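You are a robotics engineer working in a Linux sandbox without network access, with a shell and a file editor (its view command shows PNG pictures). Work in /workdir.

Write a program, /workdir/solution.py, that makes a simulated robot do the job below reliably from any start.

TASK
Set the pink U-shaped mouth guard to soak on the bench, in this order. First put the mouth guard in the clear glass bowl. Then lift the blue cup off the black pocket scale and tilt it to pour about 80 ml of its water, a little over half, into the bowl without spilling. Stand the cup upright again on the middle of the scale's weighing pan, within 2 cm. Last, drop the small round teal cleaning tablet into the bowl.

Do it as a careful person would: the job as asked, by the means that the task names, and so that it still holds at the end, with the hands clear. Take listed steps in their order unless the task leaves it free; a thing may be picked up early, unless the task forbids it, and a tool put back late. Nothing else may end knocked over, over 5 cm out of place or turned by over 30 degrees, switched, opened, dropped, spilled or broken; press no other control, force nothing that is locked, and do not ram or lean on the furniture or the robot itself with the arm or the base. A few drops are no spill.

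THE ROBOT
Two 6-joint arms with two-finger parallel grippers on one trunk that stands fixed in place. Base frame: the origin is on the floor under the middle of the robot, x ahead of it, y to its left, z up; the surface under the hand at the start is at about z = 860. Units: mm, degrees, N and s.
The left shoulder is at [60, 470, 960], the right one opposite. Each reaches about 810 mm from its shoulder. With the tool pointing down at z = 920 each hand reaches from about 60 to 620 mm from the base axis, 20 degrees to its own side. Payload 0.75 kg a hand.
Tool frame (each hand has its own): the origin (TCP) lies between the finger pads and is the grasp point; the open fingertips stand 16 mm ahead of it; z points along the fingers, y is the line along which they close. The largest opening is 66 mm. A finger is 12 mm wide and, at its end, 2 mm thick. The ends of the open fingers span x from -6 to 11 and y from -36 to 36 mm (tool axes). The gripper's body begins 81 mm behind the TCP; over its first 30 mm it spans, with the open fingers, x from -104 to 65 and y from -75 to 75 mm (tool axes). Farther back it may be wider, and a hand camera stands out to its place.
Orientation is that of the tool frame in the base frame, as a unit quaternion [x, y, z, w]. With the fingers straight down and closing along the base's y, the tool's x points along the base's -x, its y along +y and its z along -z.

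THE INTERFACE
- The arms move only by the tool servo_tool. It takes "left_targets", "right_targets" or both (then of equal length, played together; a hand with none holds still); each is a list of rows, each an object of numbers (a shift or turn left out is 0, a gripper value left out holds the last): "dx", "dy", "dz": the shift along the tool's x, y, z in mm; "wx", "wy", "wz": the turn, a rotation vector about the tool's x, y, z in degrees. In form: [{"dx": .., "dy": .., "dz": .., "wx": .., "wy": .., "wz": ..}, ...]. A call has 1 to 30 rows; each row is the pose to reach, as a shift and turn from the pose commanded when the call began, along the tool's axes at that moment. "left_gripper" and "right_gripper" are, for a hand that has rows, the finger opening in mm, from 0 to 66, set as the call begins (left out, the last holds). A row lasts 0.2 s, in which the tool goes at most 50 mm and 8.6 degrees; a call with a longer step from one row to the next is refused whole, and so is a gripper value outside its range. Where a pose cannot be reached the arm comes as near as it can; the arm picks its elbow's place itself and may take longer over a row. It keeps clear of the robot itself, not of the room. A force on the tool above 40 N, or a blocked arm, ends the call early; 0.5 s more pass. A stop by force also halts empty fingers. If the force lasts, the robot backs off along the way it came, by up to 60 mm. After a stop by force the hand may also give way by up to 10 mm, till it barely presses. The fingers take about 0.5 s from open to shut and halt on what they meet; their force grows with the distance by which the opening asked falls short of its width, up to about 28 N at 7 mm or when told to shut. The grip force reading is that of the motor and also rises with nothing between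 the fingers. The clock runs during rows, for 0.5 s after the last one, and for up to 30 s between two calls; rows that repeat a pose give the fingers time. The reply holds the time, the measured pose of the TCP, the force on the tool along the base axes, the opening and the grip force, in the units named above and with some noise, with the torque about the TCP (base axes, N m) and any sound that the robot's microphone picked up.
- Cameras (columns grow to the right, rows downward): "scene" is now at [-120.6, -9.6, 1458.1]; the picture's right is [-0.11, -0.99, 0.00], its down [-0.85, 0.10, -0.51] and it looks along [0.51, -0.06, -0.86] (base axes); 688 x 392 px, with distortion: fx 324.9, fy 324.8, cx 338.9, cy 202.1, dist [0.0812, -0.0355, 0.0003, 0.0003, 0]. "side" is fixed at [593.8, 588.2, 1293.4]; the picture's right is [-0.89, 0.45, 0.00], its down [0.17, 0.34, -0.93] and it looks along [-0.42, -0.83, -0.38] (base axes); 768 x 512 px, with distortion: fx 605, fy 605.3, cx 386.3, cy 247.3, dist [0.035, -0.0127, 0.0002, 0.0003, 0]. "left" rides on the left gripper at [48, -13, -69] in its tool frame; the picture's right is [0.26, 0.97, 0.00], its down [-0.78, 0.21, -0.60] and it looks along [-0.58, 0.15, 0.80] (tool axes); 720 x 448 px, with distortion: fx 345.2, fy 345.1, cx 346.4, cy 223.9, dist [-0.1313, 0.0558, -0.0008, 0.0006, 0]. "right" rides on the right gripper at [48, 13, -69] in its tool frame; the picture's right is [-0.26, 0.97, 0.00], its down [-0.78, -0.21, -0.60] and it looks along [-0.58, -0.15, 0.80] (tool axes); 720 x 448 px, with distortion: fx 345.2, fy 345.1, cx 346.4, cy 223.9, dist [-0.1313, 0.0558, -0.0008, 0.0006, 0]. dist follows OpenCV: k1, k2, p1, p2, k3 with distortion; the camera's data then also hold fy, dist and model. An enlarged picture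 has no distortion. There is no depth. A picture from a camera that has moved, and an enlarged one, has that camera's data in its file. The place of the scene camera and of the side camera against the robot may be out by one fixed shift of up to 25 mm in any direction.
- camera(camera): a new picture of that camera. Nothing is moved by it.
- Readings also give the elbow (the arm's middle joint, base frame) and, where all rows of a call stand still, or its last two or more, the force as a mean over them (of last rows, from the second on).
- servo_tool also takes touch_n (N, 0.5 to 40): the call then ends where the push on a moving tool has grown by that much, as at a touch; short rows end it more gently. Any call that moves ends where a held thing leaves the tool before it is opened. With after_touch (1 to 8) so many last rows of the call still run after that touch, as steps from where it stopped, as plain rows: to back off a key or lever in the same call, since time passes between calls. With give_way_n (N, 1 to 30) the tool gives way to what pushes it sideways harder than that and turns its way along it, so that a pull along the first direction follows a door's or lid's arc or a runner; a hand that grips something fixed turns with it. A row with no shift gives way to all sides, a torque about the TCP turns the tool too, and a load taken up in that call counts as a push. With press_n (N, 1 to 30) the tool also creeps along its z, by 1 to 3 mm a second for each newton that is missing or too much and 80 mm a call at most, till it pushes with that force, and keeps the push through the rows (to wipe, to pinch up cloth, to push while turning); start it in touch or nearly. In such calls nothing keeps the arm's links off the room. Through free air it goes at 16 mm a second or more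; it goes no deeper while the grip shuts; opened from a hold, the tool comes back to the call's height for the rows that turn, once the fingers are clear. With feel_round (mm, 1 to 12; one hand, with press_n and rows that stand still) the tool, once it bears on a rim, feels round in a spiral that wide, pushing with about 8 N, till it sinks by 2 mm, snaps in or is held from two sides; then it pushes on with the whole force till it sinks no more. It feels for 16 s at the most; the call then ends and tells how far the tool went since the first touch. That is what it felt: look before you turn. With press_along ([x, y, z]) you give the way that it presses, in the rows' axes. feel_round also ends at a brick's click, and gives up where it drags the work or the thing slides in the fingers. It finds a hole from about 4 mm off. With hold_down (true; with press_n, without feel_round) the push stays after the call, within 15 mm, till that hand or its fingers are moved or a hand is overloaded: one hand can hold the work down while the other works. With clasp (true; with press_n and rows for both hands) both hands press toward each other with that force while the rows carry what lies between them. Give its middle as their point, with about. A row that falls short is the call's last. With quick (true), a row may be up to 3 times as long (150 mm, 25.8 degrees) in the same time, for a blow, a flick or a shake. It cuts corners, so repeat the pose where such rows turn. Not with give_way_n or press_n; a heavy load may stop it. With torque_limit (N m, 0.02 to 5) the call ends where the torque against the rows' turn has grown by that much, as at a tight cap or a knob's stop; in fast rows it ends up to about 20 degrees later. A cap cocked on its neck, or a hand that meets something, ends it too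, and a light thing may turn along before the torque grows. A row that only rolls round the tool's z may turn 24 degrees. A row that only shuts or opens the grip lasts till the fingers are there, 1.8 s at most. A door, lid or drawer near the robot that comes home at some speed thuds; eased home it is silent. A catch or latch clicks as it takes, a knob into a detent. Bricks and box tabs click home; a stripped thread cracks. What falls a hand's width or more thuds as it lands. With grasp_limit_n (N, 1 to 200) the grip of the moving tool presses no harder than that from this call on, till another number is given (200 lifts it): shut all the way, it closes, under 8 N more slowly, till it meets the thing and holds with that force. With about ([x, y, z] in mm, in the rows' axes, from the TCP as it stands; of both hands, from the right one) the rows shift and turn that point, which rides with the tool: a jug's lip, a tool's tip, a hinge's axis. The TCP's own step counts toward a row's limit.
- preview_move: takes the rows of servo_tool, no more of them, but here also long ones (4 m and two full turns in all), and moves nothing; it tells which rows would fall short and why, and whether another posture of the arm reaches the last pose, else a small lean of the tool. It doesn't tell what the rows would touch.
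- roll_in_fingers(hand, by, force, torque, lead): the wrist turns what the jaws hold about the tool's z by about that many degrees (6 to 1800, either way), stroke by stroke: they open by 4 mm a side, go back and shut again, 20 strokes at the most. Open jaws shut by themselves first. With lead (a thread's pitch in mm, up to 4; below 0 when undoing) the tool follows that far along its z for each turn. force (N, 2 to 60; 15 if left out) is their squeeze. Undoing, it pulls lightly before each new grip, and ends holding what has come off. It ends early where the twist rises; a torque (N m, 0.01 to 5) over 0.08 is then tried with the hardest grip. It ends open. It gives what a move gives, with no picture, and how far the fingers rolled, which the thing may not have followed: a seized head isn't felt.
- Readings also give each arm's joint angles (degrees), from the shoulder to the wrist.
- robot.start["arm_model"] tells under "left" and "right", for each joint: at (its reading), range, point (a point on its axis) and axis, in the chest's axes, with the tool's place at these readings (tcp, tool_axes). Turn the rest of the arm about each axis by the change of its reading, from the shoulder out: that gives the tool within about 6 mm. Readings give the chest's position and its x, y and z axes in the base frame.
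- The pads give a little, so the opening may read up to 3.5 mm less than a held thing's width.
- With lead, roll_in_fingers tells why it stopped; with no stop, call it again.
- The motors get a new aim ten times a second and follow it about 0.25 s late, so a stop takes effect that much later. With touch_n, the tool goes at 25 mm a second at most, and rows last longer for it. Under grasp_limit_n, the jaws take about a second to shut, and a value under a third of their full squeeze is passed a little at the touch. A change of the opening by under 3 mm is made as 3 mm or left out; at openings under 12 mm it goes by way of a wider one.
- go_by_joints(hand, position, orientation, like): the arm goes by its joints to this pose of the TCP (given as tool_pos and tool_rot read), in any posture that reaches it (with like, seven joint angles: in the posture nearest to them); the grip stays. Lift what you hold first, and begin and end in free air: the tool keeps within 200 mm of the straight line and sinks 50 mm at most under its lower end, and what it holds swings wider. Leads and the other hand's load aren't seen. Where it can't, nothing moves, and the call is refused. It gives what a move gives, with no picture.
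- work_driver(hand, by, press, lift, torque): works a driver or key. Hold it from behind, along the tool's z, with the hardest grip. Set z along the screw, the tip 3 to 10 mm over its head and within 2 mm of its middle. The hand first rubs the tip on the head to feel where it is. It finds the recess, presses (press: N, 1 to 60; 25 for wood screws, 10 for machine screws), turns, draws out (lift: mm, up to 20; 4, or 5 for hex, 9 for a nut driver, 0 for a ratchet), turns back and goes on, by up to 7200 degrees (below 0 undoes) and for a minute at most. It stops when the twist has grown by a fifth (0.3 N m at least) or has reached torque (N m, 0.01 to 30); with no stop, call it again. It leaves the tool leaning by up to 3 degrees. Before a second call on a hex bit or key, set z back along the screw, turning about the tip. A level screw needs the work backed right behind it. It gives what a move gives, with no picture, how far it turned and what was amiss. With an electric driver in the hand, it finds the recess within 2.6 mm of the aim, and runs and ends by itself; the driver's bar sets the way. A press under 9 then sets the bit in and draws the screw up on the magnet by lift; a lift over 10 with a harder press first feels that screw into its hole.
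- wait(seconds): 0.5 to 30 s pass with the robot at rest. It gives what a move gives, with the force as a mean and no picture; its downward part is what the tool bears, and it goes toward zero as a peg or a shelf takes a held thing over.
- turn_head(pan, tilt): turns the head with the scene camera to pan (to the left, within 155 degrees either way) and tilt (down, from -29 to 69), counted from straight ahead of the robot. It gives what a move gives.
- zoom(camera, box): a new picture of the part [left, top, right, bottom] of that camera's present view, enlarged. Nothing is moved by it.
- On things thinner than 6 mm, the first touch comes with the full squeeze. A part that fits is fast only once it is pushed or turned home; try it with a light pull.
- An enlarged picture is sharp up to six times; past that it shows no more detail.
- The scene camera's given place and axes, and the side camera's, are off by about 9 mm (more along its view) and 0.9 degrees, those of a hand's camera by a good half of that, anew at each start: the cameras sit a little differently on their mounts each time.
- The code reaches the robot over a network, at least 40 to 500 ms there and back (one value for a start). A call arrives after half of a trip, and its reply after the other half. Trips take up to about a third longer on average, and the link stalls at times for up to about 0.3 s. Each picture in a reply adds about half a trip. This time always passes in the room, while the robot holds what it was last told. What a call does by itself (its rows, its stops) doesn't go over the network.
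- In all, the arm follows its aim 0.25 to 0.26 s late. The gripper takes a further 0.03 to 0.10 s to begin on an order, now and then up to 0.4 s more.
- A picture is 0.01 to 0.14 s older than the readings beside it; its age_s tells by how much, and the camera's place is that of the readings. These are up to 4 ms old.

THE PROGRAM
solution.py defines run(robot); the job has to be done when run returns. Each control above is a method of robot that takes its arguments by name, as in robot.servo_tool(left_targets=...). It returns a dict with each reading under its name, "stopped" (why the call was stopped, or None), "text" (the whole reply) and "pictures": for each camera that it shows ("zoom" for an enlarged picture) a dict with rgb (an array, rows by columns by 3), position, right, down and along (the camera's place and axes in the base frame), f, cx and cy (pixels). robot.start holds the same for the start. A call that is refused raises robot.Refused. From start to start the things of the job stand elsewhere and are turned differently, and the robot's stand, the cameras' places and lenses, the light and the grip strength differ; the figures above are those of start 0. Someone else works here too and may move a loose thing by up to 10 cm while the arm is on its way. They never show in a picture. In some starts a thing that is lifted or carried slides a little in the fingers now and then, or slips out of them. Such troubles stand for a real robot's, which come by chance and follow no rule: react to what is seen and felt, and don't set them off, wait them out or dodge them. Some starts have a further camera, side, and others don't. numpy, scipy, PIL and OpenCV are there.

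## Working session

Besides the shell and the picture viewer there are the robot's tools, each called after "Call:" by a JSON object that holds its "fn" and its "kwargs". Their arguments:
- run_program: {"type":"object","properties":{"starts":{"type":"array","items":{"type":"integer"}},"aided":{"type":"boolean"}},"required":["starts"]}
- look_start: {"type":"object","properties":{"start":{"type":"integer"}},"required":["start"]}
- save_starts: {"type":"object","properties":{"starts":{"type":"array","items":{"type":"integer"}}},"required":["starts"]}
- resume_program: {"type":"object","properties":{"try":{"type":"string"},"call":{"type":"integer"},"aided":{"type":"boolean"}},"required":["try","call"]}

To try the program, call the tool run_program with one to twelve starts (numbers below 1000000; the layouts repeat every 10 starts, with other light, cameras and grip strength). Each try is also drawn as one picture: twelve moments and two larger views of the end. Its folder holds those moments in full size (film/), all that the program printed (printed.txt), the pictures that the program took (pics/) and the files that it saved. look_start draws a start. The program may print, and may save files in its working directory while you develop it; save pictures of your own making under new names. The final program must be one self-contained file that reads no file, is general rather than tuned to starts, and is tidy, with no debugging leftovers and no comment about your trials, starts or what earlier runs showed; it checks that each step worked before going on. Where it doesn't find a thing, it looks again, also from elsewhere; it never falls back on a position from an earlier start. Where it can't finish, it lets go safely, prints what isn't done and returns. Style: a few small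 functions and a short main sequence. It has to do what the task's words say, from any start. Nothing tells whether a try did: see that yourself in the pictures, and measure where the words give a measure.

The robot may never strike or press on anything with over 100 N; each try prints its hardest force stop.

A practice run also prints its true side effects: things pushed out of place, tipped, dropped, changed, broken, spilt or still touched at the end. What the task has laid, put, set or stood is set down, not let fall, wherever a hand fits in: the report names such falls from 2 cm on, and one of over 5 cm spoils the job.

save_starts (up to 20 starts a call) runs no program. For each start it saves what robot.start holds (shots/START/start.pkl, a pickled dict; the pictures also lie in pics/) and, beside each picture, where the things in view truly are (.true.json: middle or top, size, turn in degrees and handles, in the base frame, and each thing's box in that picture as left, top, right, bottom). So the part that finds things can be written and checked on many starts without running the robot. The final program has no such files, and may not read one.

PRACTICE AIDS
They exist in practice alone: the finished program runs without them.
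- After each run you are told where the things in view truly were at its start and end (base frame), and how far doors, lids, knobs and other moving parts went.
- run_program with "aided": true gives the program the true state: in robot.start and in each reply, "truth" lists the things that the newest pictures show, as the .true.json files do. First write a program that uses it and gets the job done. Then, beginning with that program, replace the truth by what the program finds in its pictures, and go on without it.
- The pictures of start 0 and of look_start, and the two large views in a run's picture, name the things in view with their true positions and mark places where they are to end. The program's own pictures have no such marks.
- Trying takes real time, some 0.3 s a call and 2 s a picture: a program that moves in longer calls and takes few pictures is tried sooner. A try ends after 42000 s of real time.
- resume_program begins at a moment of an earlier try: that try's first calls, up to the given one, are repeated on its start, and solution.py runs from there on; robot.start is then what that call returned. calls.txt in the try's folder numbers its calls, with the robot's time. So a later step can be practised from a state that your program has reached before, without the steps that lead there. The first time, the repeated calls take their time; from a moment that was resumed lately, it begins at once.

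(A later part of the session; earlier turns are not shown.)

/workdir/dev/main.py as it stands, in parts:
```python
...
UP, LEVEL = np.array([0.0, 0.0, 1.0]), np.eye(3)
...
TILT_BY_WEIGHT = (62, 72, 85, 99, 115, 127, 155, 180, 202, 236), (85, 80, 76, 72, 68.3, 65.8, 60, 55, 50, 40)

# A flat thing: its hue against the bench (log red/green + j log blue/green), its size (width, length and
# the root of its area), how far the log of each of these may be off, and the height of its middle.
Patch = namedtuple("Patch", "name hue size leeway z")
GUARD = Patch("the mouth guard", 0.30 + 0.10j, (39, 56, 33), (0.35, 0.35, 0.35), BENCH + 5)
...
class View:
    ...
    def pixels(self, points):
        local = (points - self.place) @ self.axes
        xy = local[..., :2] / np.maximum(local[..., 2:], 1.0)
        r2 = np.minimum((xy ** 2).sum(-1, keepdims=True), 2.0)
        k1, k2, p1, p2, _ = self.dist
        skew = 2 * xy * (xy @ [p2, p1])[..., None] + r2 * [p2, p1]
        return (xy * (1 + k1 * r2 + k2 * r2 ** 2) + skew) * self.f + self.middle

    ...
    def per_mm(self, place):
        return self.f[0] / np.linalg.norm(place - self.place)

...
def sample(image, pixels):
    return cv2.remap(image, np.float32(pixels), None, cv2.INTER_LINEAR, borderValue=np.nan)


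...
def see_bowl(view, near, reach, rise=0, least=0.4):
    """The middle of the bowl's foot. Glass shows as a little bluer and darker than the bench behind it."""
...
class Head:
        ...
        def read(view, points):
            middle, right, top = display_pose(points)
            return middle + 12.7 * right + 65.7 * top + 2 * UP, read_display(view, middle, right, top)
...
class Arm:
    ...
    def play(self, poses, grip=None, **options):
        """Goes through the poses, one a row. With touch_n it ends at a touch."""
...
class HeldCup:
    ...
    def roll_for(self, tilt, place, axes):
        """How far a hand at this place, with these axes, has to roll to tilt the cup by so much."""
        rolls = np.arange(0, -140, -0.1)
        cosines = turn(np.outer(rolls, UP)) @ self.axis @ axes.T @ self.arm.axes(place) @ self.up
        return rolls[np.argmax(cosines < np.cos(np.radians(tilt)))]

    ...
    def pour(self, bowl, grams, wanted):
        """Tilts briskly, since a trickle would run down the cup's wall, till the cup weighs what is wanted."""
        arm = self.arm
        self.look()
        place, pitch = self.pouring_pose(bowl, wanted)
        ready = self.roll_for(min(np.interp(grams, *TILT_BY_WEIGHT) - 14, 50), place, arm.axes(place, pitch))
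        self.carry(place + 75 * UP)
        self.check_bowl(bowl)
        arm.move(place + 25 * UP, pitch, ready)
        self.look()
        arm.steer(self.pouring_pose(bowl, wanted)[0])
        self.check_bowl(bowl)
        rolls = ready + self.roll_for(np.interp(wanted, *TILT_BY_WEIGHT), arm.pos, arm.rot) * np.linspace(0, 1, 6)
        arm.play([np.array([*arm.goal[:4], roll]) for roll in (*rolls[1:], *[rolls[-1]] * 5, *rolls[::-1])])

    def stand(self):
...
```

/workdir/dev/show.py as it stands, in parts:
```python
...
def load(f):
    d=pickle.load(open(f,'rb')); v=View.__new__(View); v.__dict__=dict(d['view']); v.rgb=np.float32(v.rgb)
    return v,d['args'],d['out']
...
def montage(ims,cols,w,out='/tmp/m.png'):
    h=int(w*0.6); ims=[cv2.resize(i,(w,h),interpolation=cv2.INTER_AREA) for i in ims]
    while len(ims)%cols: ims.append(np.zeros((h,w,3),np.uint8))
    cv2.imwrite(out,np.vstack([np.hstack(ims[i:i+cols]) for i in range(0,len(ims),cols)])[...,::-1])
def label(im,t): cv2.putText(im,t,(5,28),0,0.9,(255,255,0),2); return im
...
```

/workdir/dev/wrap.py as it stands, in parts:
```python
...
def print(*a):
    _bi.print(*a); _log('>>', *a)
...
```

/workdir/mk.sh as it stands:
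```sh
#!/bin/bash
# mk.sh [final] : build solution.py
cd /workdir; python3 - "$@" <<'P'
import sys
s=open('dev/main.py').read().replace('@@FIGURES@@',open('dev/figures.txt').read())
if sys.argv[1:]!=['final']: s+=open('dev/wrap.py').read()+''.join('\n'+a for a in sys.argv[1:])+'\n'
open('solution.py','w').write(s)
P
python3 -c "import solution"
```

Call:
{"fn": "run_program", "kwargs": {"starts": [1,104,105,106,107,108,109], "aided": true}}

```text
start 1: the program ran to its end; ended at 182 s after 150 calls; force stops 0; side effects: none; picture: runs/021_start1/film.png
truly, at the start (base frame, mm): mouth guard middle [395.0, -142.0, 865.0], turned 158.0 degrees; glass blending bowl middle [491.0, 72.0, 885.0], turned 76.0 degrees; rinse cup middle [478.0, 217.0, 927.0], turned -94.0 degrees; pocket scale pan top [478.0, 217.0, 879.0], turned -94.0 degrees; cleaning tablet middle [492.0, -259.0, 864.0], turned 76.0 degrees; tare button middle [412.0, 187.0, 879.0], slid to -0.0 (shut 0.0, open 3.0); pocket scale middle [458.0, 218.0, 869.0], turned -94.0 degrees; lipstick cap middle [645.0, 165.0, 910.0], turned -94.0 degrees; battery test button middle [605.0, -240.0, 883.0], slid to -0.0 (shut 0.0, open 3.0); bronzer compact lid middle [638.0, 65.0, 872.0], turned to -0.0 degrees (shut 0.0, open 120.0); lipstick middle [645.0, 165.0, 893.0], turned -94.0 degrees
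truly, at the end (base frame, mm): mouth guard middle [482.0, 76.0, 877.0], turned 113.0 degrees; glass blending bowl middle [491.0, 72.0, 885.0], turned 76.0 degrees; rinse cup middle [478.0, 217.0, 927.0], turned -93.0 degrees; pocket scale pan top [478.0, 217.0, 879.0], turned -94.0 degrees; cleaning tablet middle [511.0, 82.0, 869.0], turned 15.0 degrees; saturday morning lid middle [572.0, -490.0, 884.0], turned to -0.0 degrees (shut 0.0, open 110.0); friday morning lid middle [574.0, -464.0, 884.0], turned to -0.0 degrees (shut 0.0, open 110.0); thursday morning lid middle [576.0, -438.0, 884.0], turned to -0.0 degrees (shut 0.0, open 110.0); wednesday morning lid middle [577.0, -411.0, 884.0], turned to -0.0 degrees (shut 0.0, open 110.0); tuesday morning lid middle [579.0, -385.0, 884.0], turned to -0.0 degrees (shut 0.0, open 110.0); distilled water bottle cap middle [670.0, 524.0, 1021.0], turned -94.0 degrees; morning pill organizer middle [580.0, -412.0, 871.0], turned -94.0 degrees; monday morning lid middle [581.0, -359.0, 884.0], turned to -0.0 degrees (shut 0.0, open 110.0); vitamin tablet middle [570.0, -561.0, 867.0], turned -94.0 degrees; tare button middle [412.0, 187.0, 879.0], slid to -0.0 (shut 0.0, open 3.0); vitamin tablet middle [569.0, -589.0, 867.0], turned -94.0 degrees
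truly, parts that move: tare button slides from 0 (shut) to 3 (open) mm: -0 at the start, -0 to -0 on the way, -0 at the end; battery test button slides from 0 (shut) to 3 (open) mm: -0 at the start, -0 to -0 on the way, -0 at the end; bronzer compact lid turns from 0 (shut) to 120 (open) degrees: -0 at the start, -0 to -0 on the way, -0 at the end; saturday morning lid turns from 0 (shut) to 110 (open) degrees: -0 at the start, -0 to -0 on the way, -0 at the end; friday morning lid turns from 0 (shut) to 110 (open) degrees: -0 at the start, -0 to -0 on the way, -0 at the end; thursday morning lid turns from 0 (shut) to 110 (open) degrees: -0 at the start, -0 to -0 on the way, -0 at the end; wednesday morning lid turns from 0 (shut) to 110 (open) degrees: -0 at the start, -0 to -0 on the way, -0 at the end; tuesday morning lid turns from 0 (shut) to 110 (open) degrees: -0 at the start, -0 to -0 on the way, -0 at the end
Poured 92 g; the cup stands 1 mm off the middle.
Done.

start 104: the program ran to its end; ended at 206 s after 152 calls; force stops 0; side effects: none; picture: runs/021_start104/film.png
truly, at the start (base frame, mm): mouth guard middle [385.0, -194.0, 865.0], turned -48.0 degrees; glass blending bowl middle [456.0, 90.0, 885.0], turned -173.0 degrees; rinse cup middle [419.0, 290.0, 927.0], turned -92.0 degrees; pocket scale pan top [419.0, 290.0, 879.0], turned -92.0 degrees; cleaning tablet middle [399.0, -87.0, 864.0], turned 52.0 degrees; tare button middle [354.0, 258.0, 879.0], slid to -0.0 (shut 0.0, open 3.0); pocket scale middle [399.0, 290.0, 869.0], turned -92.0 degrees; lipstick cap middle [587.0, 243.0, 910.0], turned -92.0 degrees; lipstick middle [587.0, 243.0, 893.0], turned -92.0 degrees; bronzer compact lid middle [583.0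, 143.0, 872.0], turned to -0.0 degrees (shut 0.0, open 120.0); battery test button middle [558.0, -164.0, 883.0], slid to -0.0 (shut 0.0, open 3.0); bronzer compact middle [583.0, 143.0, 864.0], turned -92.0 degrees; sunday morning lid middle [539.0, -257.0, 884.0], turned to -0.0 degrees (shut 0.0, open 110.0); battery tester middle [591.0, -143.0, 877.0], turned -92.0 degrees; monday morning lid middle [538.0, -283.0, 884.0], turned to -0.0 degrees (shut 0.0, open 110.0); bangle middle [586.0, 461.0, 867.0], turned -92.0 degrees
truly, at the end (base frame, mm): mouth guard middle [457.0, 77.0, 877.0], turned 172.0 degrees; glass blending bowl middle [456.0, 90.0, 885.0], turned -173.0 degrees; rinse cup middle [419.0, 288.0, 927.0], turned -90.0 degrees; pocket scale pan top [418.0, 290.0, 879.0], turned -92.0 degrees; cleaning tablet middle [474.0, 108.0, 869.0], turned -26.0 degrees; pocket scale middle [398.0, 291.0, 869.0], turned -92.0 degrees; tare button middle [353.0, 258.0, 879.0], slid to -0.0 (shut 0.0, open 3.0); distilled water bottle cap middle [602.0, 602.0, 1021.0], turned -92.0 degrees; saturday morning lid middle [532.0, -415.0, 884.0], turned to -0.0 degrees (shut 0.0, open 110.0); friday morning lid middle [534.0, -388.0, 884.0], turned to -0.0 degrees (shut 0.0, open 110.0); vitamin tablet middle [533.0, -486.0, 867.0], turned -92.0 degrees; vitamin tablet middle [532.0, -514.0, 867.0], turned -92.0 degrees; thursday morning lid middle [535.0, -362.0, 884.0], turned to -0.0 degrees (shut 0.0, open 110.0); vitamin tablet middle [531.0, -542.0, 867.0], turned -92.0 degrees; tablet dish middle [546.0, -516.0, 868.0], turned -92.0 degrees; wednesday morning lid middle [536.0, -336.0, 884.0], turned to -0.0 degrees (shut 0.0, open 110.0)
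truly, parts that move: tare button slides from 0 (shut) to 3 (open) mm: -0 at the start, -0 to -0 on the way, -0 at the end; bronzer compact lid turns from 0 (shut) to 120 (open) degrees: -0 at the start, -0 to -0 on the way, -0 at the end; battery test button slides from 0 (shut) to 3 (open) mm: -0 at the start, -0 to -0 on the way, -0 at the end; sunday morning lid turns from 0 (shut) to 110 (open) degrees: -0 at the start, -0 to -0 on the way, -0 at the end; monday morning lid turns from 0 (shut) to 110 (open) degrees: -0 at the start, -0 to -0 on the way, -0 at the end; saturday morning lid turns from 0 (shut) to 110 (open) degrees: -0 at the start, -0 to -0 on the way, -0 at the end; friday morning lid turns from 0 (shut) to 110 (open) degrees: -0 at the start, -0 to -0 on the way, -0 at the end; thursday morning lid turns from 0 (shut) to 110 (open) degrees: -0 at the start, -0 to -0 on the way, -0 at the end
Poured 78 g; the cup stands 1 mm off the middle.
Done.

start 105: the program ran to its end; ended at 194 s after 150 calls; force stops 0; side effects: none; picture: runs/021_start105/film.png
truly, at the start (base frame, mm): mouth guard middle [341.0, -278.0, 865.0], turned -142.0 degrees; glass blending bowl middle [389.0, -14.0, 885.0], turned -135.0 degrees; rinse cup middle [390.0, 165.0, 927.0], turned -86.0 degrees; pocket scale pan top [390.0, 165.0, 879.0], turned -86.0 degrees; cleaning tablet middle [468.0, -180.0, 864.0], turned -39.0 degrees; tare button middle [329.0, 127.0, 879.0], slid to -0.0 (shut 0.0, open 3.0); pocket scale middle [370.0, 164.0, 869.0], turned -86.0 degrees; lipstick cap middle [563.0, 136.0, 910.0], turned -86.0 degrees; battery test button middle [576.0, -271.0, 883.0], slid to -0.0 (shut 0.0, open 3.0); lipstick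 middle [563.0, 136.0, 893.0], turned -86.0 degrees; sunday morning lid middle [566.0, -366.0, 884.0], turned to -0.0 degrees (shut 0.0, open 110.0); battery tester middle [606.0, -247.0, 877.0], turned -86.0 degrees; bronzer compact lid middle [569.0, 36.0, 872.0], turned to -0.0 degrees (shut 0.0, open 120.0); bronzer compact middle [569.0, 36.0, 864.0], turned -86.0 degrees; monday morning lid middle [568.0, -392.0, 884.0], turned to -0.0 degrees (shut 0.0, open 110.0); tuesday morning lid middle [569.0, -418.0, 884.0], turned to -0.0 degrees (shut 0.0, open 110.0)
truly, at the end (base frame, mm): mouth guard middle [387.0, -21.0, 877.0], turned -15.0 degrees; glass blending bowl middle [389.0, -14.0, 885.0], turned -135.0 degrees; rinse cup middle [392.0, 164.0, 927.0], turned -93.0 degrees; pocket scale pan top [390.0, 165.0, 879.0], turned -86.0 degrees; cleaning tablet middle [390.0, -13.0, 869.0], turned -111.0 degrees; distilled water bottle cap middle [540.0, 495.0, 1021.0], turned -86.0 degrees; distilled water bottle middle [540.0, 495.0, 943.0], turned -86.0 degrees; silver ring middle [517.0, 414.0, 867.0], turned -86.0 degrees; gold ring middle [547.0, 415.0, 866.0], turned -86.0 degrees; wednesday morning lid middle [571.0, -445.0, 884.0], turned to -0.0 degrees (shut 0.0, open 110.0); thursday morning lid middle [573.0, -471.0, 884.0], turned to -0.0 degrees (shut 0.0, open 110.0); jewelry dish middle [538.0, 375.0, 868.0], turned -86.0 degrees; tuesday morning lid middle [569.0, -418.0, 884.0], turned to -0.0 degrees (shut 0.0, open 110.0); press-on nail strip middle [523.0, 604.0, 866.0], turned -86.0 degrees; friday morning lid middle [574.0, -497.0, 884.0], turned to -0.0 degrees (shut 0.0, open 110.0); monday morning lid middle [568.0, -392.0, 884.0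], turned to -0.0 degrees (shut 0.0, open 110.0)
truly, parts that move: tare button slides from 0 (shut) to 3 (open) mm: -0 at the start, -0 to -0 on the way, -0 at the end; battery test button slides from 0 (shut) to 3 (open) mm: -0 at the start, -0 to -0 on the way, -0 at the end; sunday morning lid turns from 0 (shut) to 110 (open) degrees: -0 at the start, -0 to -0 on the way, -0 at the end; bronzer compact lid turns from 0 (shut) to 120 (open) degrees: -0 at the start, -0 to -0 on the way, -0 at the end; monday morning lid turns from 0 (shut) to 110 (open) degrees: -0 at the start, -0 to -0 on the way, -0 at the end; tuesday morning lid turns from 0 (shut) to 110 (open) degrees: -0 at the start, -0 to -0 on the way, -0 at the end; wednesday morning lid turns from 0 (shut) to 110 (open) degrees: -0 at the start, -0 to -0 on the way, -0 at the end; thursday morning lid turns from 0 (shut) to 110 (open) degrees: -0 at the start, -0 to -0 on the way, -0 at the end
Poured 78 g; the cup stands 2 mm off the middle.
Done.

start 106: the program ran to its end; ended at 226 s after 150 calls; force stops 0; side effects: none; picture: runs/021_start106/film.png
truly, at the start (base frame, mm): mouth guard middle [333.0, -308.0, 865.0], turned -123.0 degrees; glass blending bowl middle [375.0, -131.0, 885.0], turned -86.0 degrees; rinse cup middle [440.0, 82.0, 927.0], turned -96.0 degrees; pocket scale pan top [440.0, 82.0, 879.0], turned -96.0 degrees; cleaning tablet middle [478.0, -225.0, 864.0], turned -27.0 degrees; tare button middle [372.0, 55.0, 879.0], slid to -0.0 (shut 0.0, open 3.0); pocket scale middle [420.0, 84.0, 869.0], turned -96.0 degrees; battery test button middle [552.0, -379.0, 883.0], slid to -0.0 (shut 0.0, open 3.0); battery tester middle [586.0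, -360.0, 877.0], turned -96.0 degrees; sunday morning lid middle [527.0, -470.0, 884.0], turned to -0.0 degrees (shut 0.0, open 110.0); battery contact spring middle [617.0, -337.0, 887.0], slid to -0.0 (shut 0.0, open 3.0); monday morning lid middle [524.0, -496.0, 884.0], turned to -0.0 degrees (shut 0.0, open 110.0); lipstick cap middle [605.0, 25.0, 910.0], turned -96.0 degrees; tuesday morning lid middle [521.0, -523.0, 884.0], turned to -0.0 degrees (shut 0.0, open 110.0); bronzer compact lid middle [595.0, -74.0, 872.0], turned to -0.0 degrees (shut 0.0, open 120.0); lipstick middle [605.0, 25.0, 893.0], turned -96.0 degrees
truly, at the end (base frame, mm): mouth guard middle [370.0, -143.0, 876.0], turned 129.0 degrees; glass blending bowl middle [375.0, -131.0, 885.0], turned -86.0 degrees; rinse cup middle [441.0, 80.0, 927.0], turned -96.0 degrees; pocket scale pan top [440.0, 82.0, 879.0], turned -96.0 degrees; cleaning tablet middle [386.0, -119.0, 873.0], turned -115.0 degrees; monday morning lid middle [524.0, -496.0, 884.0], turned to -0.0 degrees (shut 0.0, open 110.0); sunday morning lid middle [527.0, -470.0, 884.0], turned to -0.0 degrees (shut 0.0, open 110.0); tuesday morning lid middle [521.0, -523.0, 884.0], turned to -0.0 degrees (shut 0.0, open 110.0); wednesday morning lid middle [519.0, -549.0, 884.0], turned to -0.0 degrees (shut 0.0, open 110.0); thursday morning lid middle [516.0, -575.0, 884.0], turned to -0.0 degrees (shut 0.0, open 110.0); friday morning lid middle [513.0, -602.0, 884.0], turned to -0.0 degrees (shut 0.0, open 110.0); morning pill organizer middle [521.0, -549.0, 871.0], turned -96.0 degrees; distilled water bottle cap middle [641.0, 383.0, 1021.0], turned -96.0 degrees; saturday morning lid middle [511.0, -628.0, 884.0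], turned to -0.0 degrees (shut 0.0, open 110.0); battery test button middle [552.0, -379.0, 883.0], slid to -0.0 (shut 0.0, open 3.0); distilled water bottle middle [641.0, 383.0, 943.0], turned -96.0 degrees
truly, parts that move: tare button slides from 0 (shut) to 3 (open) mm: -0 at the start, -0 to -0 on the way, -0 at the end; battery test button slides from 0 (shut) to 3 (open) mm: -0 at the start, -0 to -0 on the way, -0 at the end; sunday morning lid turns from 0 (shut) to 110 (open) degrees: -0 at the start, -0 to -0 on the way, -0 at the end; battery contact spring slides from 0 (shut) to 3 (open) mm: -0 at the start, -0 to -0 on the way, -0 at the end; monday morning lid turns from 0 (shut) to 110 (open) degrees: -0 at the start, -0 to -0 on the way, -0 at the end; tuesday morning lid turns from 0 (shut) to 110 (open) degrees: -0 at the start, -0 to -0 on the way, -0 at the end; bronzer compact lid turns from 0 (shut) to 120 (open) degrees: -0 at the start, -0 to -0 on the way, -0 at the end; wednesday morning lid turns from 0 (shut) to 110 (open) degrees: -0 at the start, -0 to -0 on the way, -0 at the end
Poured 86 g; the cup stands 2 mm off the middle.
Done.

start 107: the program ran to its end; ended at 213 s after 150 calls; force stops 0; side effects: none; picture: runs/021_start107/film.png
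truly, at the start (base frame, mm): mouth guard middle [314.0, -203.0, 865.0], turned -169.0 degrees; glass blending bowl middle [450.0, -112.0, 885.0], turned 129.0 degrees; rinse cup middle [420.0, 127.0, 927.0], turned -85.0 degrees; pocket scale pan top [420.0, 127.0, 879.0], turned -85.0 degrees; cleaning tablet middle [425.0, -250.0, 864.0], turned 18.0 degrees; tare button middle [358.0, 88.0, 879.0], slid to -0.0 (shut 0.0, open 3.0); pocket scale middle [400.0, 125.0, 869.0], turned -85.0 degrees; battery test button middle [612.0, -306.0, 883.0], slid to -0.0 (shut 0.0, open 3.0); lipstick cap middle [592.0, 101.0, 910.0], turned -85.0 degrees; lipstick middle [592.0, 101.0, 893.0], turned -85.0 degrees; sunday morning lid middle [604.0, -401.0, 884.0], turned to -0.0 degrees (shut 0.0, open 110.0); battery tester middle [643.0, -282.0, 877.0], turned -85.0 degrees; bronzer compact lid middle [600.0, 1.0, 872.0], turned to -0.0 degrees (shut 0.0, open 120.0); monday morning lid middle [606.0, -427.0, 884.0], turned to -0.0 degrees (shut 0.0, open 110.0); bronzer compact middle [600.0, 1.0, 864.0], turned -85.0 degrees; battery contact spring middle [669.0, -253.0, 887.0], slid to -0.0 (shut 0.0, open 3.0)
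truly, at the end (base frame, mm): mouth guard middle [438.0, -118.0, 877.0], turned 57.0 degrees; glass blending bowl middle [450.0, -112.0, 885.0], turned 129.0 degrees; rinse cup middle [420.0, 127.0, 927.0], turned -85.0 degrees; pocket scale pan top [419.0, 127.0, 879.0], turned -85.0 degrees; cleaning tablet middle [447.0, -118.0, 869.0], turned -68.0 degrees; distilled water bottle cap middle [564.0, 459.0, 1021.0], turned -85.0 degrees; distilled water bottle middle [564.0, 459.0, 943.0], turned -85.0 degrees; silver ring middle [542.0, 377.0, 867.0], turned -85.0 degrees; press-on nail strip middle [545.0, 568.0, 866.0], turned -85.0 degrees; nail polish cap middle [557.0, 670.0, 913.0], turned -85.0 degrees; tuesday morning lid middle [609.0, -453.0, 884.0], turned to -0.0 degrees (shut 0.0, open 110.0); monday morning lid middle [606.0, -427.0, 884.0], turned to -0.0 degrees (shut 0.0, open 110.0); jewelry dish middle [563.0, 339.0, 868.0], turned -85.0 degrees; wednesday morning lid middle [611.0, -480.0, 884.0], turned to -0.0 degrees (shut 0.0, open 110.0); sunday morning lid middle [604.0, -401.0, 884.0], turned to -0.0 degrees (shut 0.0, open 110.0); thursday morning lid middle [613.0, -506.0, 884.0], turned to -0.0 degrees (shut 0.0, open 110.0)
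truly, parts that move: tare button slides from 0 (shut) to 3 (open) mm: -0 at the start, -0 to -0 on the way, -0 at the end; battery test button slides from 0 (shut) to 3 (open) mm: -0 at the start, -0 to -0 on the way, -0 at the end; sunday morning lid turns from 0 (shut) to 110 (open) degrees: -0 at the start, -0 to -0 on the way, -0 at the end; bronzer compact lid turns from 0 (shut) to 120 (open) degrees: -0 at the start, -0 to -0 on the way, -0 at the end; monday morning lid turns from 0 (shut) to 110 (open) degrees: -0 at the start, -0 to -0 on the way, -0 at the end; battery contact spring slides from 0 (shut) to 3 (open) mm: -0 at the start, -0 to -0 on the way, -0 at the end; tuesday morning lid turns from 0 (shut) to 110 (open) degrees: -0 at the start, -0 to -0 on the way, -0 at the end; wednesday morning lid turns from 0 (shut) to 110 (open) degrees: -0 at the start, -0 to -0 on the way, -0 at the end
Poured 81 g; the cup stands 2 mm off the middle.
Done.

start 108: the program ran to its end; ended at 187 s after 150 calls; force stops 0; side effects: none; picture: runs/021_start108/film.png
truly, at the start (base frame, mm): mouth guard middle [281.0, -207.0, 865.0], turned 0.0 degrees; glass blending bowl middle [417.0, -36.0, 885.0], turned 127.0 degrees; rinse cup middle [444.0, 135.0, 927.0], turned -96.0 degrees; pocket scale pan top [444.0, 135.0, 879.0], turned -96.0 degrees; cleaning tablet middle [441.0, -192.0, 864.0], turned -107.0 degrees; tare button middle [377.0, 108.0, 879.0], slid to -0.0 (shut 0.0, open 3.0); pocket scale middle [424.0, 137.0, 869.0], turned -96.0 degrees; lipstick cap middle [609.0, 79.0, 910.0], turned -96.0 degrees; lipstick middle [609.0, 79.0, 893.0], turned -96.0 degrees; bronzer compact lid middle [599.0, -21.0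, 872.0], turned to -0.0 degrees (shut 0.0, open 120.0); bronzer compact middle [599.0, -21.0, 864.0], turned -96.0 degrees; battery test button middle [557.0, -325.0, 883.0], slid to -0.0 (shut 0.0, open 3.0)
truly, at the end (base frame, mm): mouth guard middle [409.0, -34.0, 876.0], turned -117.0 degrees; glass blending bowl middle [417.0, -36.0, 885.0], turned 127.0 degrees; rinse cup middle [445.0, 137.0, 927.0], turned -94.0 degrees; pocket scale pan top [444.0, 135.0, 879.0], turned -96.0 degrees; cleaning tablet middle [419.0, -37.0, 869.0], turned 179.0 degrees; wednesday morning lid middle [524.0, -496.0, 884.0], turned to -0.0 degrees (shut 0.0, open 110.0); tuesday morning lid middle [527.0, -470.0, 884.0], turned to -0.0 degrees (shut 0.0, open 110.0); thursday morning lid middle [522.0, -522.0, 884.0], turned to -0.0 degrees (shut 0.0, open 110.0); monday morning lid middle [529.0, -443.0, 884.0], turned to -0.0 degrees (shut 0.0, open 110.0); friday morning lid middle [519.0, -548.0, 884.0], turned to -0.0 degrees (shut 0.0, open 110.0); sunday morning lid middle [532.0, -417.0, 884.0], turned to -0.0 degrees (shut 0.0, open 110.0); saturday morning lid middle [516.0, -575.0, 884.0], turned to -0.0 degrees (shut 0.0, open 110.0); morning pill organizer middle [527.0, -496.0, 871.0], turned -96.0 degrees; distilled water bottle cap middle [645.0, 437.0, 1021.0], turned -96.0 degrees; battery test button middle [557.0, -325.0, 883.0], slid to -0.0 (shut 0.0, open 3.0); vitamin tablet middle [510.0, -673.0, 867.0], turned -96.0 degrees
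truly, parts that move: tare button slides from 0 (shut) to 3 (open) mm: -0 at the start, -0 to -0 on the way, -0 at the end; bronzer compact lid turns from 0 (shut) to 120 (open) degrees: -0 at the start, -0 to -0 on the way, -0 at the end; battery test button slides from 0 (shut) to 3 (open) mm: -0 at the start, -0 to -0 on the way, -0 at the end; wednesday morning lid turns from 0 (shut) to 110 (open) degrees: -0 at the start, -0 to -0 on the way, -0 at the end; tuesday morning lid turns from 0 (shut) to 110 (open) degrees: -0 at the start, -0 to -0 on the way, -0 at the end; thursday morning lid turns from 0 (shut) to 110 (open) degrees: -0 at the start, -0 to -0 on the way, -0 at the end; monday morning lid turns from 0 (shut) to 110 (open) degrees: -0 at the start, -0 to -0 on the way, -0 at the end; friday morning lid turns from 0 (shut) to 110 (open) degrees: -0 at the start, -0 to -0 on the way, -0 at the end
Poured 75 g; the cup stands 3 mm off the middle.
Done.

start 109: the program ran to its end; ended at 194 s after 150 calls; force stops 0; side effects: none; picture: runs/021_start109/film.png
truly, at the start (base frame, mm): mouth guard middle [334.0, -33.0, 865.0], turned 71.0 degrees; glass blending bowl middle [516.0, -41.0, 885.0], turned 119.0 degrees; rinse cup middle [398.0, 219.0, 927.0], turned -85.0 degrees; pocket scale pan top [398.0, 219.0, 879.0], turned -85.0 degrees; cleaning tablet middle [399.0, -223.0, 864.0], turned -132.0 degrees; tare button middle [337.0, 180.0, 879.0], slid to -0.0 (shut 0.0, open 3.0); pocket scale middle [378.0, 217.0, 869.0], turned -85.0 degrees; lipstick cap middle [570.0, 193.0, 910.0], turned -85.0 degrees; lipstick middle [570.0, 193.0, 893.0], turned -85.0 degrees; bronzer compact lid middle [578.0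, 93.0, 872.0], turned to -0.0 degrees (shut 0.0, open 120.0); bronzer compact middle [578.0, 93.0, 864.0], turned -85.0 degrees; battery test button middle [591.0, -214.0, 883.0], slid to -0.0 (shut 0.0, open 3.0); sunday morning lid middle [583.0, -309.0, 884.0], turned to -0.0 degrees (shut 0.0, open 110.0)
truly, at the end (base frame, mm): mouth guard middle [508.0, -53.0, 878.0], turned 159.0 degrees; glass blending bowl middle [516.0, -41.0, 885.0], turned 119.0 degrees; rinse cup middle [400.0, 220.0, 927.0], turned -88.0 degrees; pocket scale pan top [398.0, 219.0, 879.0], turned -85.0 degrees; cleaning tablet middle [532.0, -38.0, 869.0], turned 143.0 degrees; distilled water bottle cap middle [541.0, 552.0, 1021.0], turned -85.0 degrees; distilled water bottle middle [541.0, 552.0, 943.0], turned -85.0 degrees; silver ring middle [520.0, 470.0, 867.0], turned -85.0 degrees; jewelry dish middle [541.0, 431.0, 868.0], turned -85.0 degrees; gold ring middle [550.0, 472.0, 866.0], turned -85.0 degrees; bangle middle [543.0, 409.0, 867.0], turned -85.0 degrees; pocket scale middle [378.0, 217.0, 869.0], turned -85.0 degrees; friday morning lid middle [594.0, -440.0, 884.0], turned to -0.0 degrees (shut 0.0, open 110.0); saturday morning lid middle [596.0, -466.0, 884.0], turned to -0.0 degrees (shut 0.0, open 110.0); thursday morning lid middle [592.0, -414.0, 884.0], turned to -0.0 degrees (shut 0.0, open 110.0); tare button middle [337.0, 180.0, 879.0], slid to -0.0 (shut 0.0, open 3.0)
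truly, parts that move: tare button slides from 0 (shut) to 3 (open) mm: -0 at the start, -0 to -0 on the way, -0 at the end; bronzer compact lid turns from 0 (shut) to 120 (open) degrees: -0 at the start, -0 to -0 on the way, -0 at the end; battery test button slides from 0 (shut) to 3 (open) mm: -0 at the start, -0 to -0 on the way, -0 at the end; sunday morning lid turns from 0 (shut) to 110 (open) degrees: -0 at the start, -0 to -0 on the way, -0 at the end; friday morning lid turns from 0 (shut) to 110 (open) degrees: -0 at the start, -0 to -0 on the way, -0 at the end; saturday morning lid turns from 0 (shut) to 110 (open) degrees: -0 at the start, -0 to -0 on the way, -0 at the end; thursday morning lid turns from 0 (shut) to 110 (open) degrees: -0 at the start, -0 to -0 on the way, -0 at the end; top middle bench drawer slides from 0 (shut) to 359 (open) mm: 0 at the start, 0 to 0 on the way, 0 at the end
Poured 85 g; the cup stands 3 mm off the middle.
Done.
```

View /workdir/runs/021_start106/film.png

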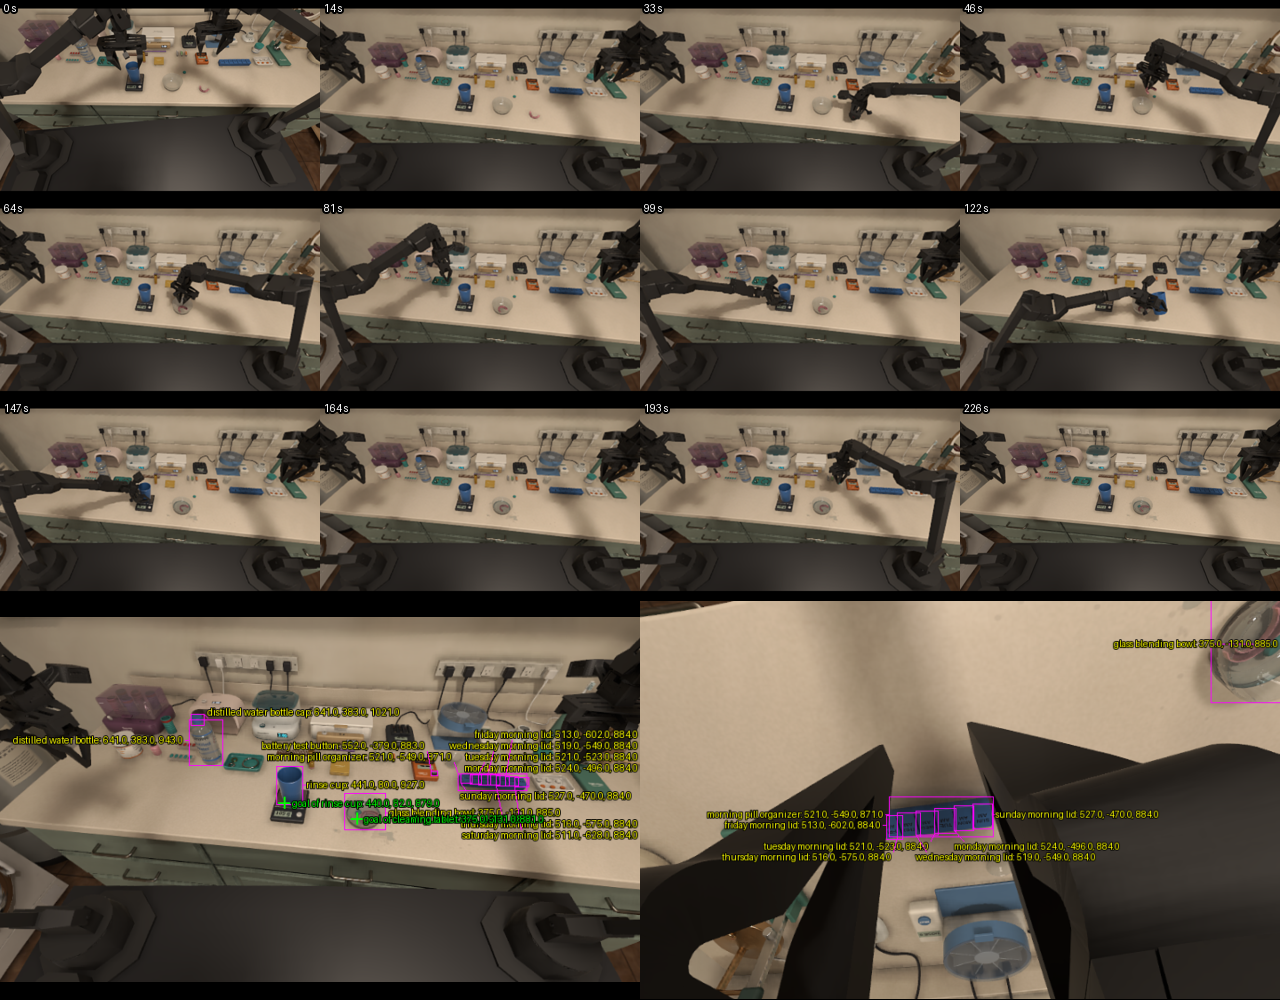

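```bash
cd /workdir/runs; python3 - <<'P'
import sys,glob; sys.path.insert(0,'/workdir/dev')
from show import *
ims=[]
for d in sorted(glob.glob('021_*')):
    fs=sorted(glob.glob(d+'/v*see_bowl.pkl'))
    H=[f for f in fs if load(f)[0].size[0]!=720]
    v,a,o=load(H[-2]); c=v.pixels(o+25*UP); r=int(v.per_mm(o)*130)
    im=cv2.getRectSubPix(np.uint8(v.rgb),(int(r*2/0.6),2*r),tuple(map(float,c)))
    ims.append(label(cv2.resize(im,(600,360)),d[9:]))
montage(ims,4,380)
P
grep -h "check_bowl\|Trouble\|STOP\|TEXT" 021_*/log.txt | cut -c1-120; for d in 021_*; do grep "fit see_bowl" $d/log.txt | sed -n '10,12p' | awk '{printf "%s ", $NF}'; echo; done
```

```text
   STOPPED stopped in row 13 (right hand): the force on the tool changed by as much as was asked; the commanded pose now
   STOPPED stopped in row 11 (right hand): the force on the tool changed by as much as was asked; the commanded pose now
   STOPPED stopped in row 13 (right hand): the force on the tool changed by as much as was asked; the commanded pose now
   STOPPED stopped in row 17 (right hand): the force on the tool changed by as much as was asked; the commanded pose now
   STOPPED stopped in row 11 (right hand): the force on the tool changed by as much as was asked; the commanded pose now
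   STOPPED stopped in row 11 (right hand): the force on the tool changed by as much as was asked; the commanded pose now
   STOPPED stopped in row 12 (right hand): the force on the tool changed by as much as was asked; the commanded pose now
   STOPPED stopped in row 12 (right hand): the force on the tool changed by as much as was asked; the commanded pose now
   STOPPED stopped in row 12 (right hand): the force on the tool changed by as much as was asked; the commanded pose now
   STOPPED stopped in row 12 (right hand): the force on the tool changed by as much as was asked; the commanded pose now
   STOPPED stopped in row 11 (right hand): the force on the tool changed by as much as was asked; the commanded pose now
   STOPPED stopped in row 11 (right hand): the force on the tool changed by as much as was asked; the commanded pose now
   STOPPED stopped in row 13 (right hand): the force on the tool changed by as much as was asked; the commanded pose now
   STOPPED stopped in row 10 (right hand): the force on the tool changed by as much as was asked; the commanded pose now
0.82 0.57 0.30 
0.78 0.62 0.35 
0.95 0.52 0.24 
0.90 0.59 0.34 
0.93 0.62 0.37 
0.97 0.46 0.17 
0.91 0.57 0.22 
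```

View /tmp/m.png

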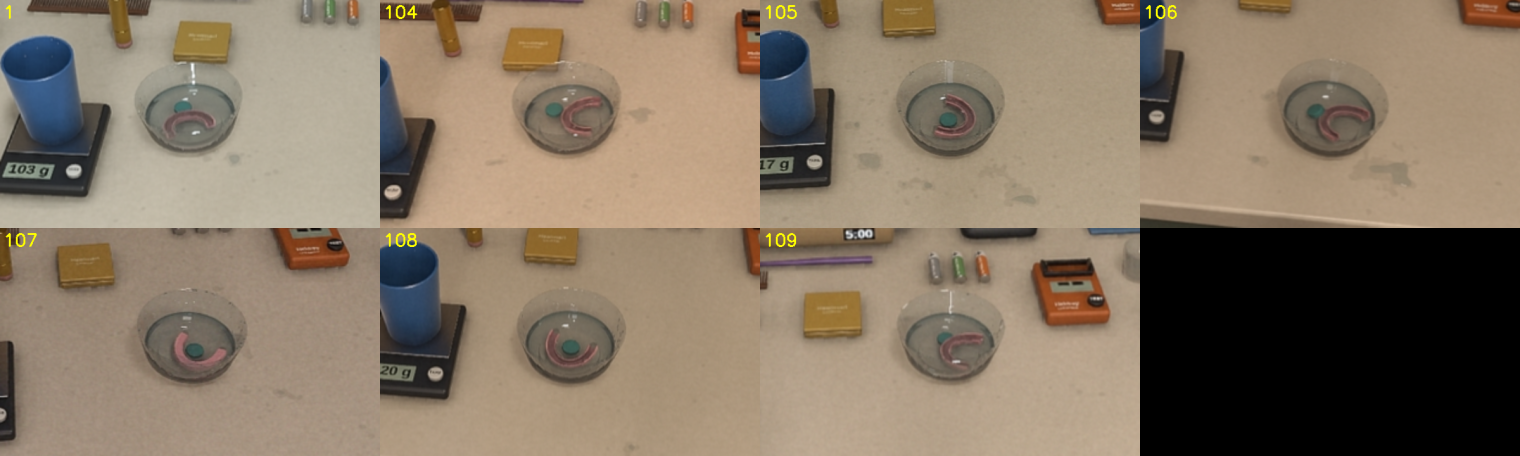

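```bash
cd /workdir/runs; cat > ../dev/wet.py <<'P'
# wet.py dirs... : top-down before | after | difference round the bowl
import sys,glob; sys.path.insert(0,'/workdir/dev')
from show import *
ims=[]
for d in sys.argv[1:]:
    fs=sorted(glob.glob(d+'/v*see_bowl.pkl')); H=[f for f in fs if load(f)[1][1]==300]
    (v0,_,_),(v1,_,o)=load(H[0]),load(H[-1])
    a,b=np.meshgrid(np.linspace(170,-170,340),np.linspace(130,-170,300)); P=o+np.stack([b,a,0*a],-1)
    i0,i1=[np.nan_to_num(sample(cv2.GaussianBlur(v.rgb,(0,0),0.7),v.pixels(P))) for v in (v0,v1)]
    r=np.log((i1.mean(2)+5)/(i0.mean(2)+5)); r-=np.median(r)
    ims.append(label(np.uint8(np.repeat(np.clip(200+r*1000,0,255)[...,None],3,2)).copy(),d[9:]))
while len(ims)%4: ims.append(ims[0]*0)
cv2.imwrite('/tmp/m.png',np.vstack([np.hstack(ims[i:i+4]) for i in range(0,len(ims),4)])[...,::-1])
P
python3 ../dev/wet.py 021_*
```

```text
(no output)
```

View /tmp/m.png

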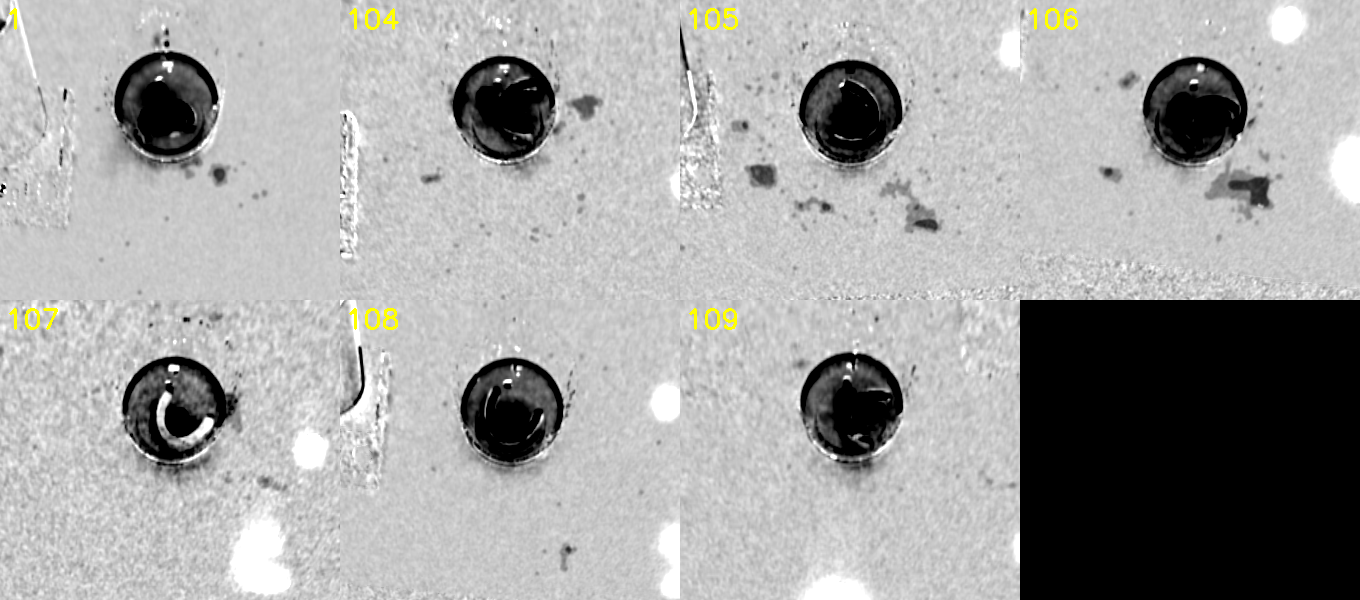

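```bash
cd /workdir; python3 - <<'P'
s=open('dev/main.py').read()
def rep(a,b,n=1):
    global s
    assert s.count(a)==n,(a,s.count(a)); s=s.replace(a,b)
rep('''        rolls = ready + self.roll_for(np.interp(wanted, *TILT_BY_WEIGHT), arm.pos, arm.rot) * np.linspace(0, 1, 6)
        arm.play([np.array([*arm.goal[:4], roll]) for roll in (*rolls[1:], *[rolls[-1]] * 5, *rolls[::-1])])
''','''        tilts = np.interp(wanted, *TILT_BY_WEIGHT) + POUR
        rolls = [ready + self.roll_for(tilt, arm.pos, arm.rot) for tilt in tilts]
        arm.play([np.array([*arm.goal[:4], roll]) for roll in (*rolls, ready)])
''')
rep("\n\n# A flat thing:","\nPOUR = np.array([-14, 0, 0, 0, 0, 0, 0, -14])       # the tilt row by row, counted from that of the wanted weight\n\n# A flat thing:")
open('dev/main.py','w').write(s)
s=open('dev/wet.py').read()
rep("    ims.append(","""    m=(np.hypot(a,b-8)>66)&(i0.mean(2)>0.8*np.median(i0.mean(2)))&(b<100)&(b>-140)&(abs(a)<130); dark=np.clip(-cv2.GaussianBlur(r,(0,0),1.5)-0.02,0,0.2)*m
    print(d,'wet %.1f'%dark.sum(),open(d+'/printed.txt').read().split(';')[0][-12:])
    ims.append(""")
open('dev/wet.py','w').write(s)
P
cd runs; python3 ../dev/wet.py 021_*; cd ..; ./mk.sh "Job.drop_tablet_in=lambda s: s.head.bowl() is not None"
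```

```text
021_start1 wet 100.4 Poured 92 g
021_start104 wet 59.1 Poured 78 g
021_start105 wet 145.6 Poured 78 g
021_start106 wet 169.7 Poured 86 g
021_start107 wet 38.8 Poured 81 g
021_start108 wet 13.0 Poured 75 g
021_start109 wet 42.6 Poured 85 g
```

Call:
{"fn": "run_program", "kwargs": {"starts": [105,106], "aided": true}}

```text
start 105: the program ran to its end; ended at 140 s after 110 calls; force stops 0; side effects: none; picture: runs/022_start105/film.png
truly, at the start (base frame, mm): mouth guard middle [341.0, -278.0, 865.0], turned -142.0 degrees; glass blending bowl middle [389.0, -14.0, 885.0], turned -135.0 degrees; rinse cup middle [390.0, 165.0, 927.0], turned -86.0 degrees; pocket scale pan top [390.0, 165.0, 879.0], turned -86.0 degrees; cleaning tablet middle [468.0, -180.0, 864.0], turned -39.0 degrees; tare button middle [329.0, 127.0, 879.0], slid to -0.0 (shut 0.0, open 3.0); pocket scale middle [370.0, 164.0, 869.0], turned -86.0 degrees; lipstick cap middle [563.0, 136.0, 910.0], turned -86.0 degrees; battery test button middle [576.0, -271.0, 883.0], slid to -0.0 (shut 0.0, open 3.0); lipstick middle [563.0, 136.0, 893.0], turned -86.0 degrees; sunday morning lid middle [566.0, -366.0, 884.0], turned to -0.0 degrees (shut 0.0, open 110.0); battery tester middle [606.0, -247.0, 877.0], turned -86.0 degrees; bronzer compact lid middle [569.0, 36.0, 872.0], turned to -0.0 degrees (shut 0.0, open 120.0); bronzer compact middle [569.0, 36.0, 864.0], turned -86.0 degrees; monday morning lid middle [568.0, -392.0, 884.0], turned to -0.0 degrees (shut 0.0, open 110.0); tuesday morning lid middle [569.0, -418.0, 884.0], turned to -0.0 degrees (shut 0.0, open 110.0)
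truly, at the end (base frame, mm): mouth guard middle [389.0, 2.0, 876.0], turned 118.0 degrees; glass blending bowl middle [389.0, -14.0, 885.0], turned -135.0 degrees; rinse cup middle [391.0, 164.0, 927.0], turned -87.0 degrees; pocket scale pan top [390.0, 165.0, 879.0], turned -86.0 degrees; cleaning tablet middle [468.0, -180.0, 864.0], turned -39.0 degrees; distilled water bottle cap middle [540.0, 495.0, 1021.0], turned -86.0 degrees; distilled water bottle middle [540.0, 495.0, 943.0], turned -86.0 degrees; silver ring middle [517.0, 414.0, 867.0], turned -86.0 degrees; gold ring middle [547.0, 415.0, 866.0], turned -86.0 degrees; wednesday morning lid middle [571.0, -445.0, 884.0], turned to -0.0 degrees (shut 0.0, open 110.0); thursday morning lid middle [573.0, -471.0, 884.0], turned to -0.0 degrees (shut 0.0, open 110.0); jewelry dish middle [538.0, 375.0, 868.0], turned -86.0 degrees; tuesday morning lid middle [569.0, -418.0, 884.0], turned to -0.0 degrees (shut 0.0, open 110.0); friday morning lid middle [574.0, -497.0, 884.0], turned to -0.0 degrees (shut 0.0, open 110.0); press-on nail strip middle [523.0, 604.0, 866.0], turned -86.0 degrees; monday morning lid middle [568.0, -392.0, 884.0], turned to -0.0 degrees (shut 0.0, open 110.0)
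truly, parts that move: tare button slides from 0 (shut) to 3 (open) mm: -0 at the start, -0 to -0 on the way, -0 at the end; battery test button slides from 0 (shut) to 3 (open) mm: -0 at the start, -0 to -0 on the way, -0 at the end; sunday morning lid turns from 0 (shut) to 110 (open) degrees: -0 at the start, -0 to -0 on the way, -0 at the end; bronzer compact lid turns from 0 (shut) to 120 (open) degrees: -0 at the start, -0 to -0 on the way, -0 at the end; monday morning lid turns from 0 (shut) to 110 (open) degrees: -0 at the start, -0 to -0 on the way, -0 at the end; tuesday morning lid turns from 0 (shut) to 110 (open) degrees: -0 at the start, -0 to -0 on the way, -0 at the end; wednesday morning lid turns from 0 (shut) to 110 (open) degrees: -0 at the start, -0 to -0 on the way, -0 at the end; thursday morning lid turns from 0 (shut) to 110 (open) degrees: -0 at the start, -0 to -0 on the way, -0 at the end
Poured 72 g; the cup stands 2 mm off the middle.
Done.

start 106: the program ran to its end; ended at 167 s after 110 calls; force stops 0; side effects: spilled 10 ml or g; something was spilt; picture: runs/022_start106/film.png
truly, at the start (base frame, mm): mouth guard middle [333.0, -308.0, 865.0], turned -123.0 degrees; glass blending bowl middle [375.0, -131.0, 885.0], turned -86.0 degrees; rinse cup middle [440.0, 82.0, 927.0], turned -96.0 degrees; pocket scale pan top [440.0, 82.0, 879.0], turned -96.0 degrees; cleaning tablet middle [478.0, -225.0, 864.0], turned -27.0 degrees; tare button middle [372.0, 55.0, 879.0], slid to -0.0 (shut 0.0, open 3.0); pocket scale middle [420.0, 84.0, 869.0], turned -96.0 degrees; battery test button middle [552.0, -379.0, 883.0], slid to -0.0 (shut 0.0, open 3.0); battery tester middle [586.0, -360.0,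 877.0], turned -96.0 degrees; sunday morning lid middle [527.0, -470.0, 884.0], turned to -0.0 degrees (shut 0.0, open 110.0); battery contact spring middle [617.0, -337.0, 887.0], slid to -0.0 (shut 0.0, open 3.0); monday morning lid middle [524.0, -496.0, 884.0], turned to -0.0 degrees (shut 0.0, open 110.0); lipstick cap middle [605.0, 25.0, 910.0], turned -96.0 degrees; tuesday morning lid middle [521.0, -523.0, 884.0], turned to -0.0 degrees (shut 0.0, open 110.0); bronzer compact lid middle [595.0, -74.0, 872.0], turned to -0.0 degrees (shut 0.0, open 120.0); lipstick middle [605.0, 25.0, 893.0], turned -96.0 degrees
truly, at the end (base frame, mm): mouth guard middle [362.0, -116.0, 879.0], turned -175.0 degrees; glass blending bowl middle [375.0, -131.0, 885.0], turned -86.0 degrees; rinse cup middle [436.0, 89.0, 927.0], turned -96.0 degrees; pocket scale pan top [440.0, 82.0, 879.0], turned -96.0 degrees; cleaning tablet middle [478.0, -225.0, 864.0], turned -27.0 degrees; monday morning lid middle [524.0, -496.0, 884.0], turned to -0.0 degrees (shut 0.0, open 110.0); sunday morning lid middle [527.0, -470.0, 884.0], turned to -0.0 degrees (shut 0.0, open 110.0); tuesday morning lid middle [521.0, -523.0, 884.0], turned to -0.0 degrees (shut 0.0, open 110.0); wednesday morning lid middle [519.0, -549.0, 884.0], turned to -0.0 degrees (shut 0.0, open 110.0); thursday morning lid middle [516.0, -575.0, 884.0], turned to -0.0 degrees (shut 0.0, open 110.0); friday morning lid middle [513.0, -602.0, 884.0], turned to -0.0 degrees (shut 0.0, open 110.0); morning pill organizer middle [521.0, -549.0, 871.0], turned -96.0 degrees; distilled water bottle cap middle [641.0, 383.0, 1021.0], turned -96.0 degrees; saturday morning lid middle [511.0, -628.0, 884.0], turned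 to -0.0 degrees (shut 0.0, open 110.0); battery test button middle [552.0, -379.0, 883.0], slid to -0.0 (shut 0.0, open 3.0); distilled water bottle middle [641.0, 383.0, 943.0], turned -96.0 degrees
truly, parts that move: tare button slides from 0 (shut) to 3 (open) mm: -0 at the start, -0 to -0 on the way, -0 at the end; battery test button slides from 0 (shut) to 3 (open) mm: -0 at the start, -0 to -0 on the way, -0 at the end; sunday morning lid turns from 0 (shut) to 110 (open) degrees: -0 at the start, -0 to -0 on the way, -0 at the end; battery contact spring slides from 0 (shut) to 3 (open) mm: -0 at the start, -0 to -0 on the way, -0 at the end; monday morning lid turns from 0 (shut) to 110 (open) degrees: -0 at the start, -0 to -0 on the way, -0 at the end; tuesday morning lid turns from 0 (shut) to 110 (open) degrees: -0 at the start, -0 to -0 on the way, -0 at the end; bronzer compact lid turns from 0 (shut) to 120 (open) degrees: -0 at the start, -0 to -0 on the way, -0 at the end; wednesday morning lid turns from 0 (shut) to 110 (open) degrees: -0 at the start, -0 to -0 on the way, -0 at the end
Poured 102 g; the cup stands 7 mm off the middle.
Done.
```

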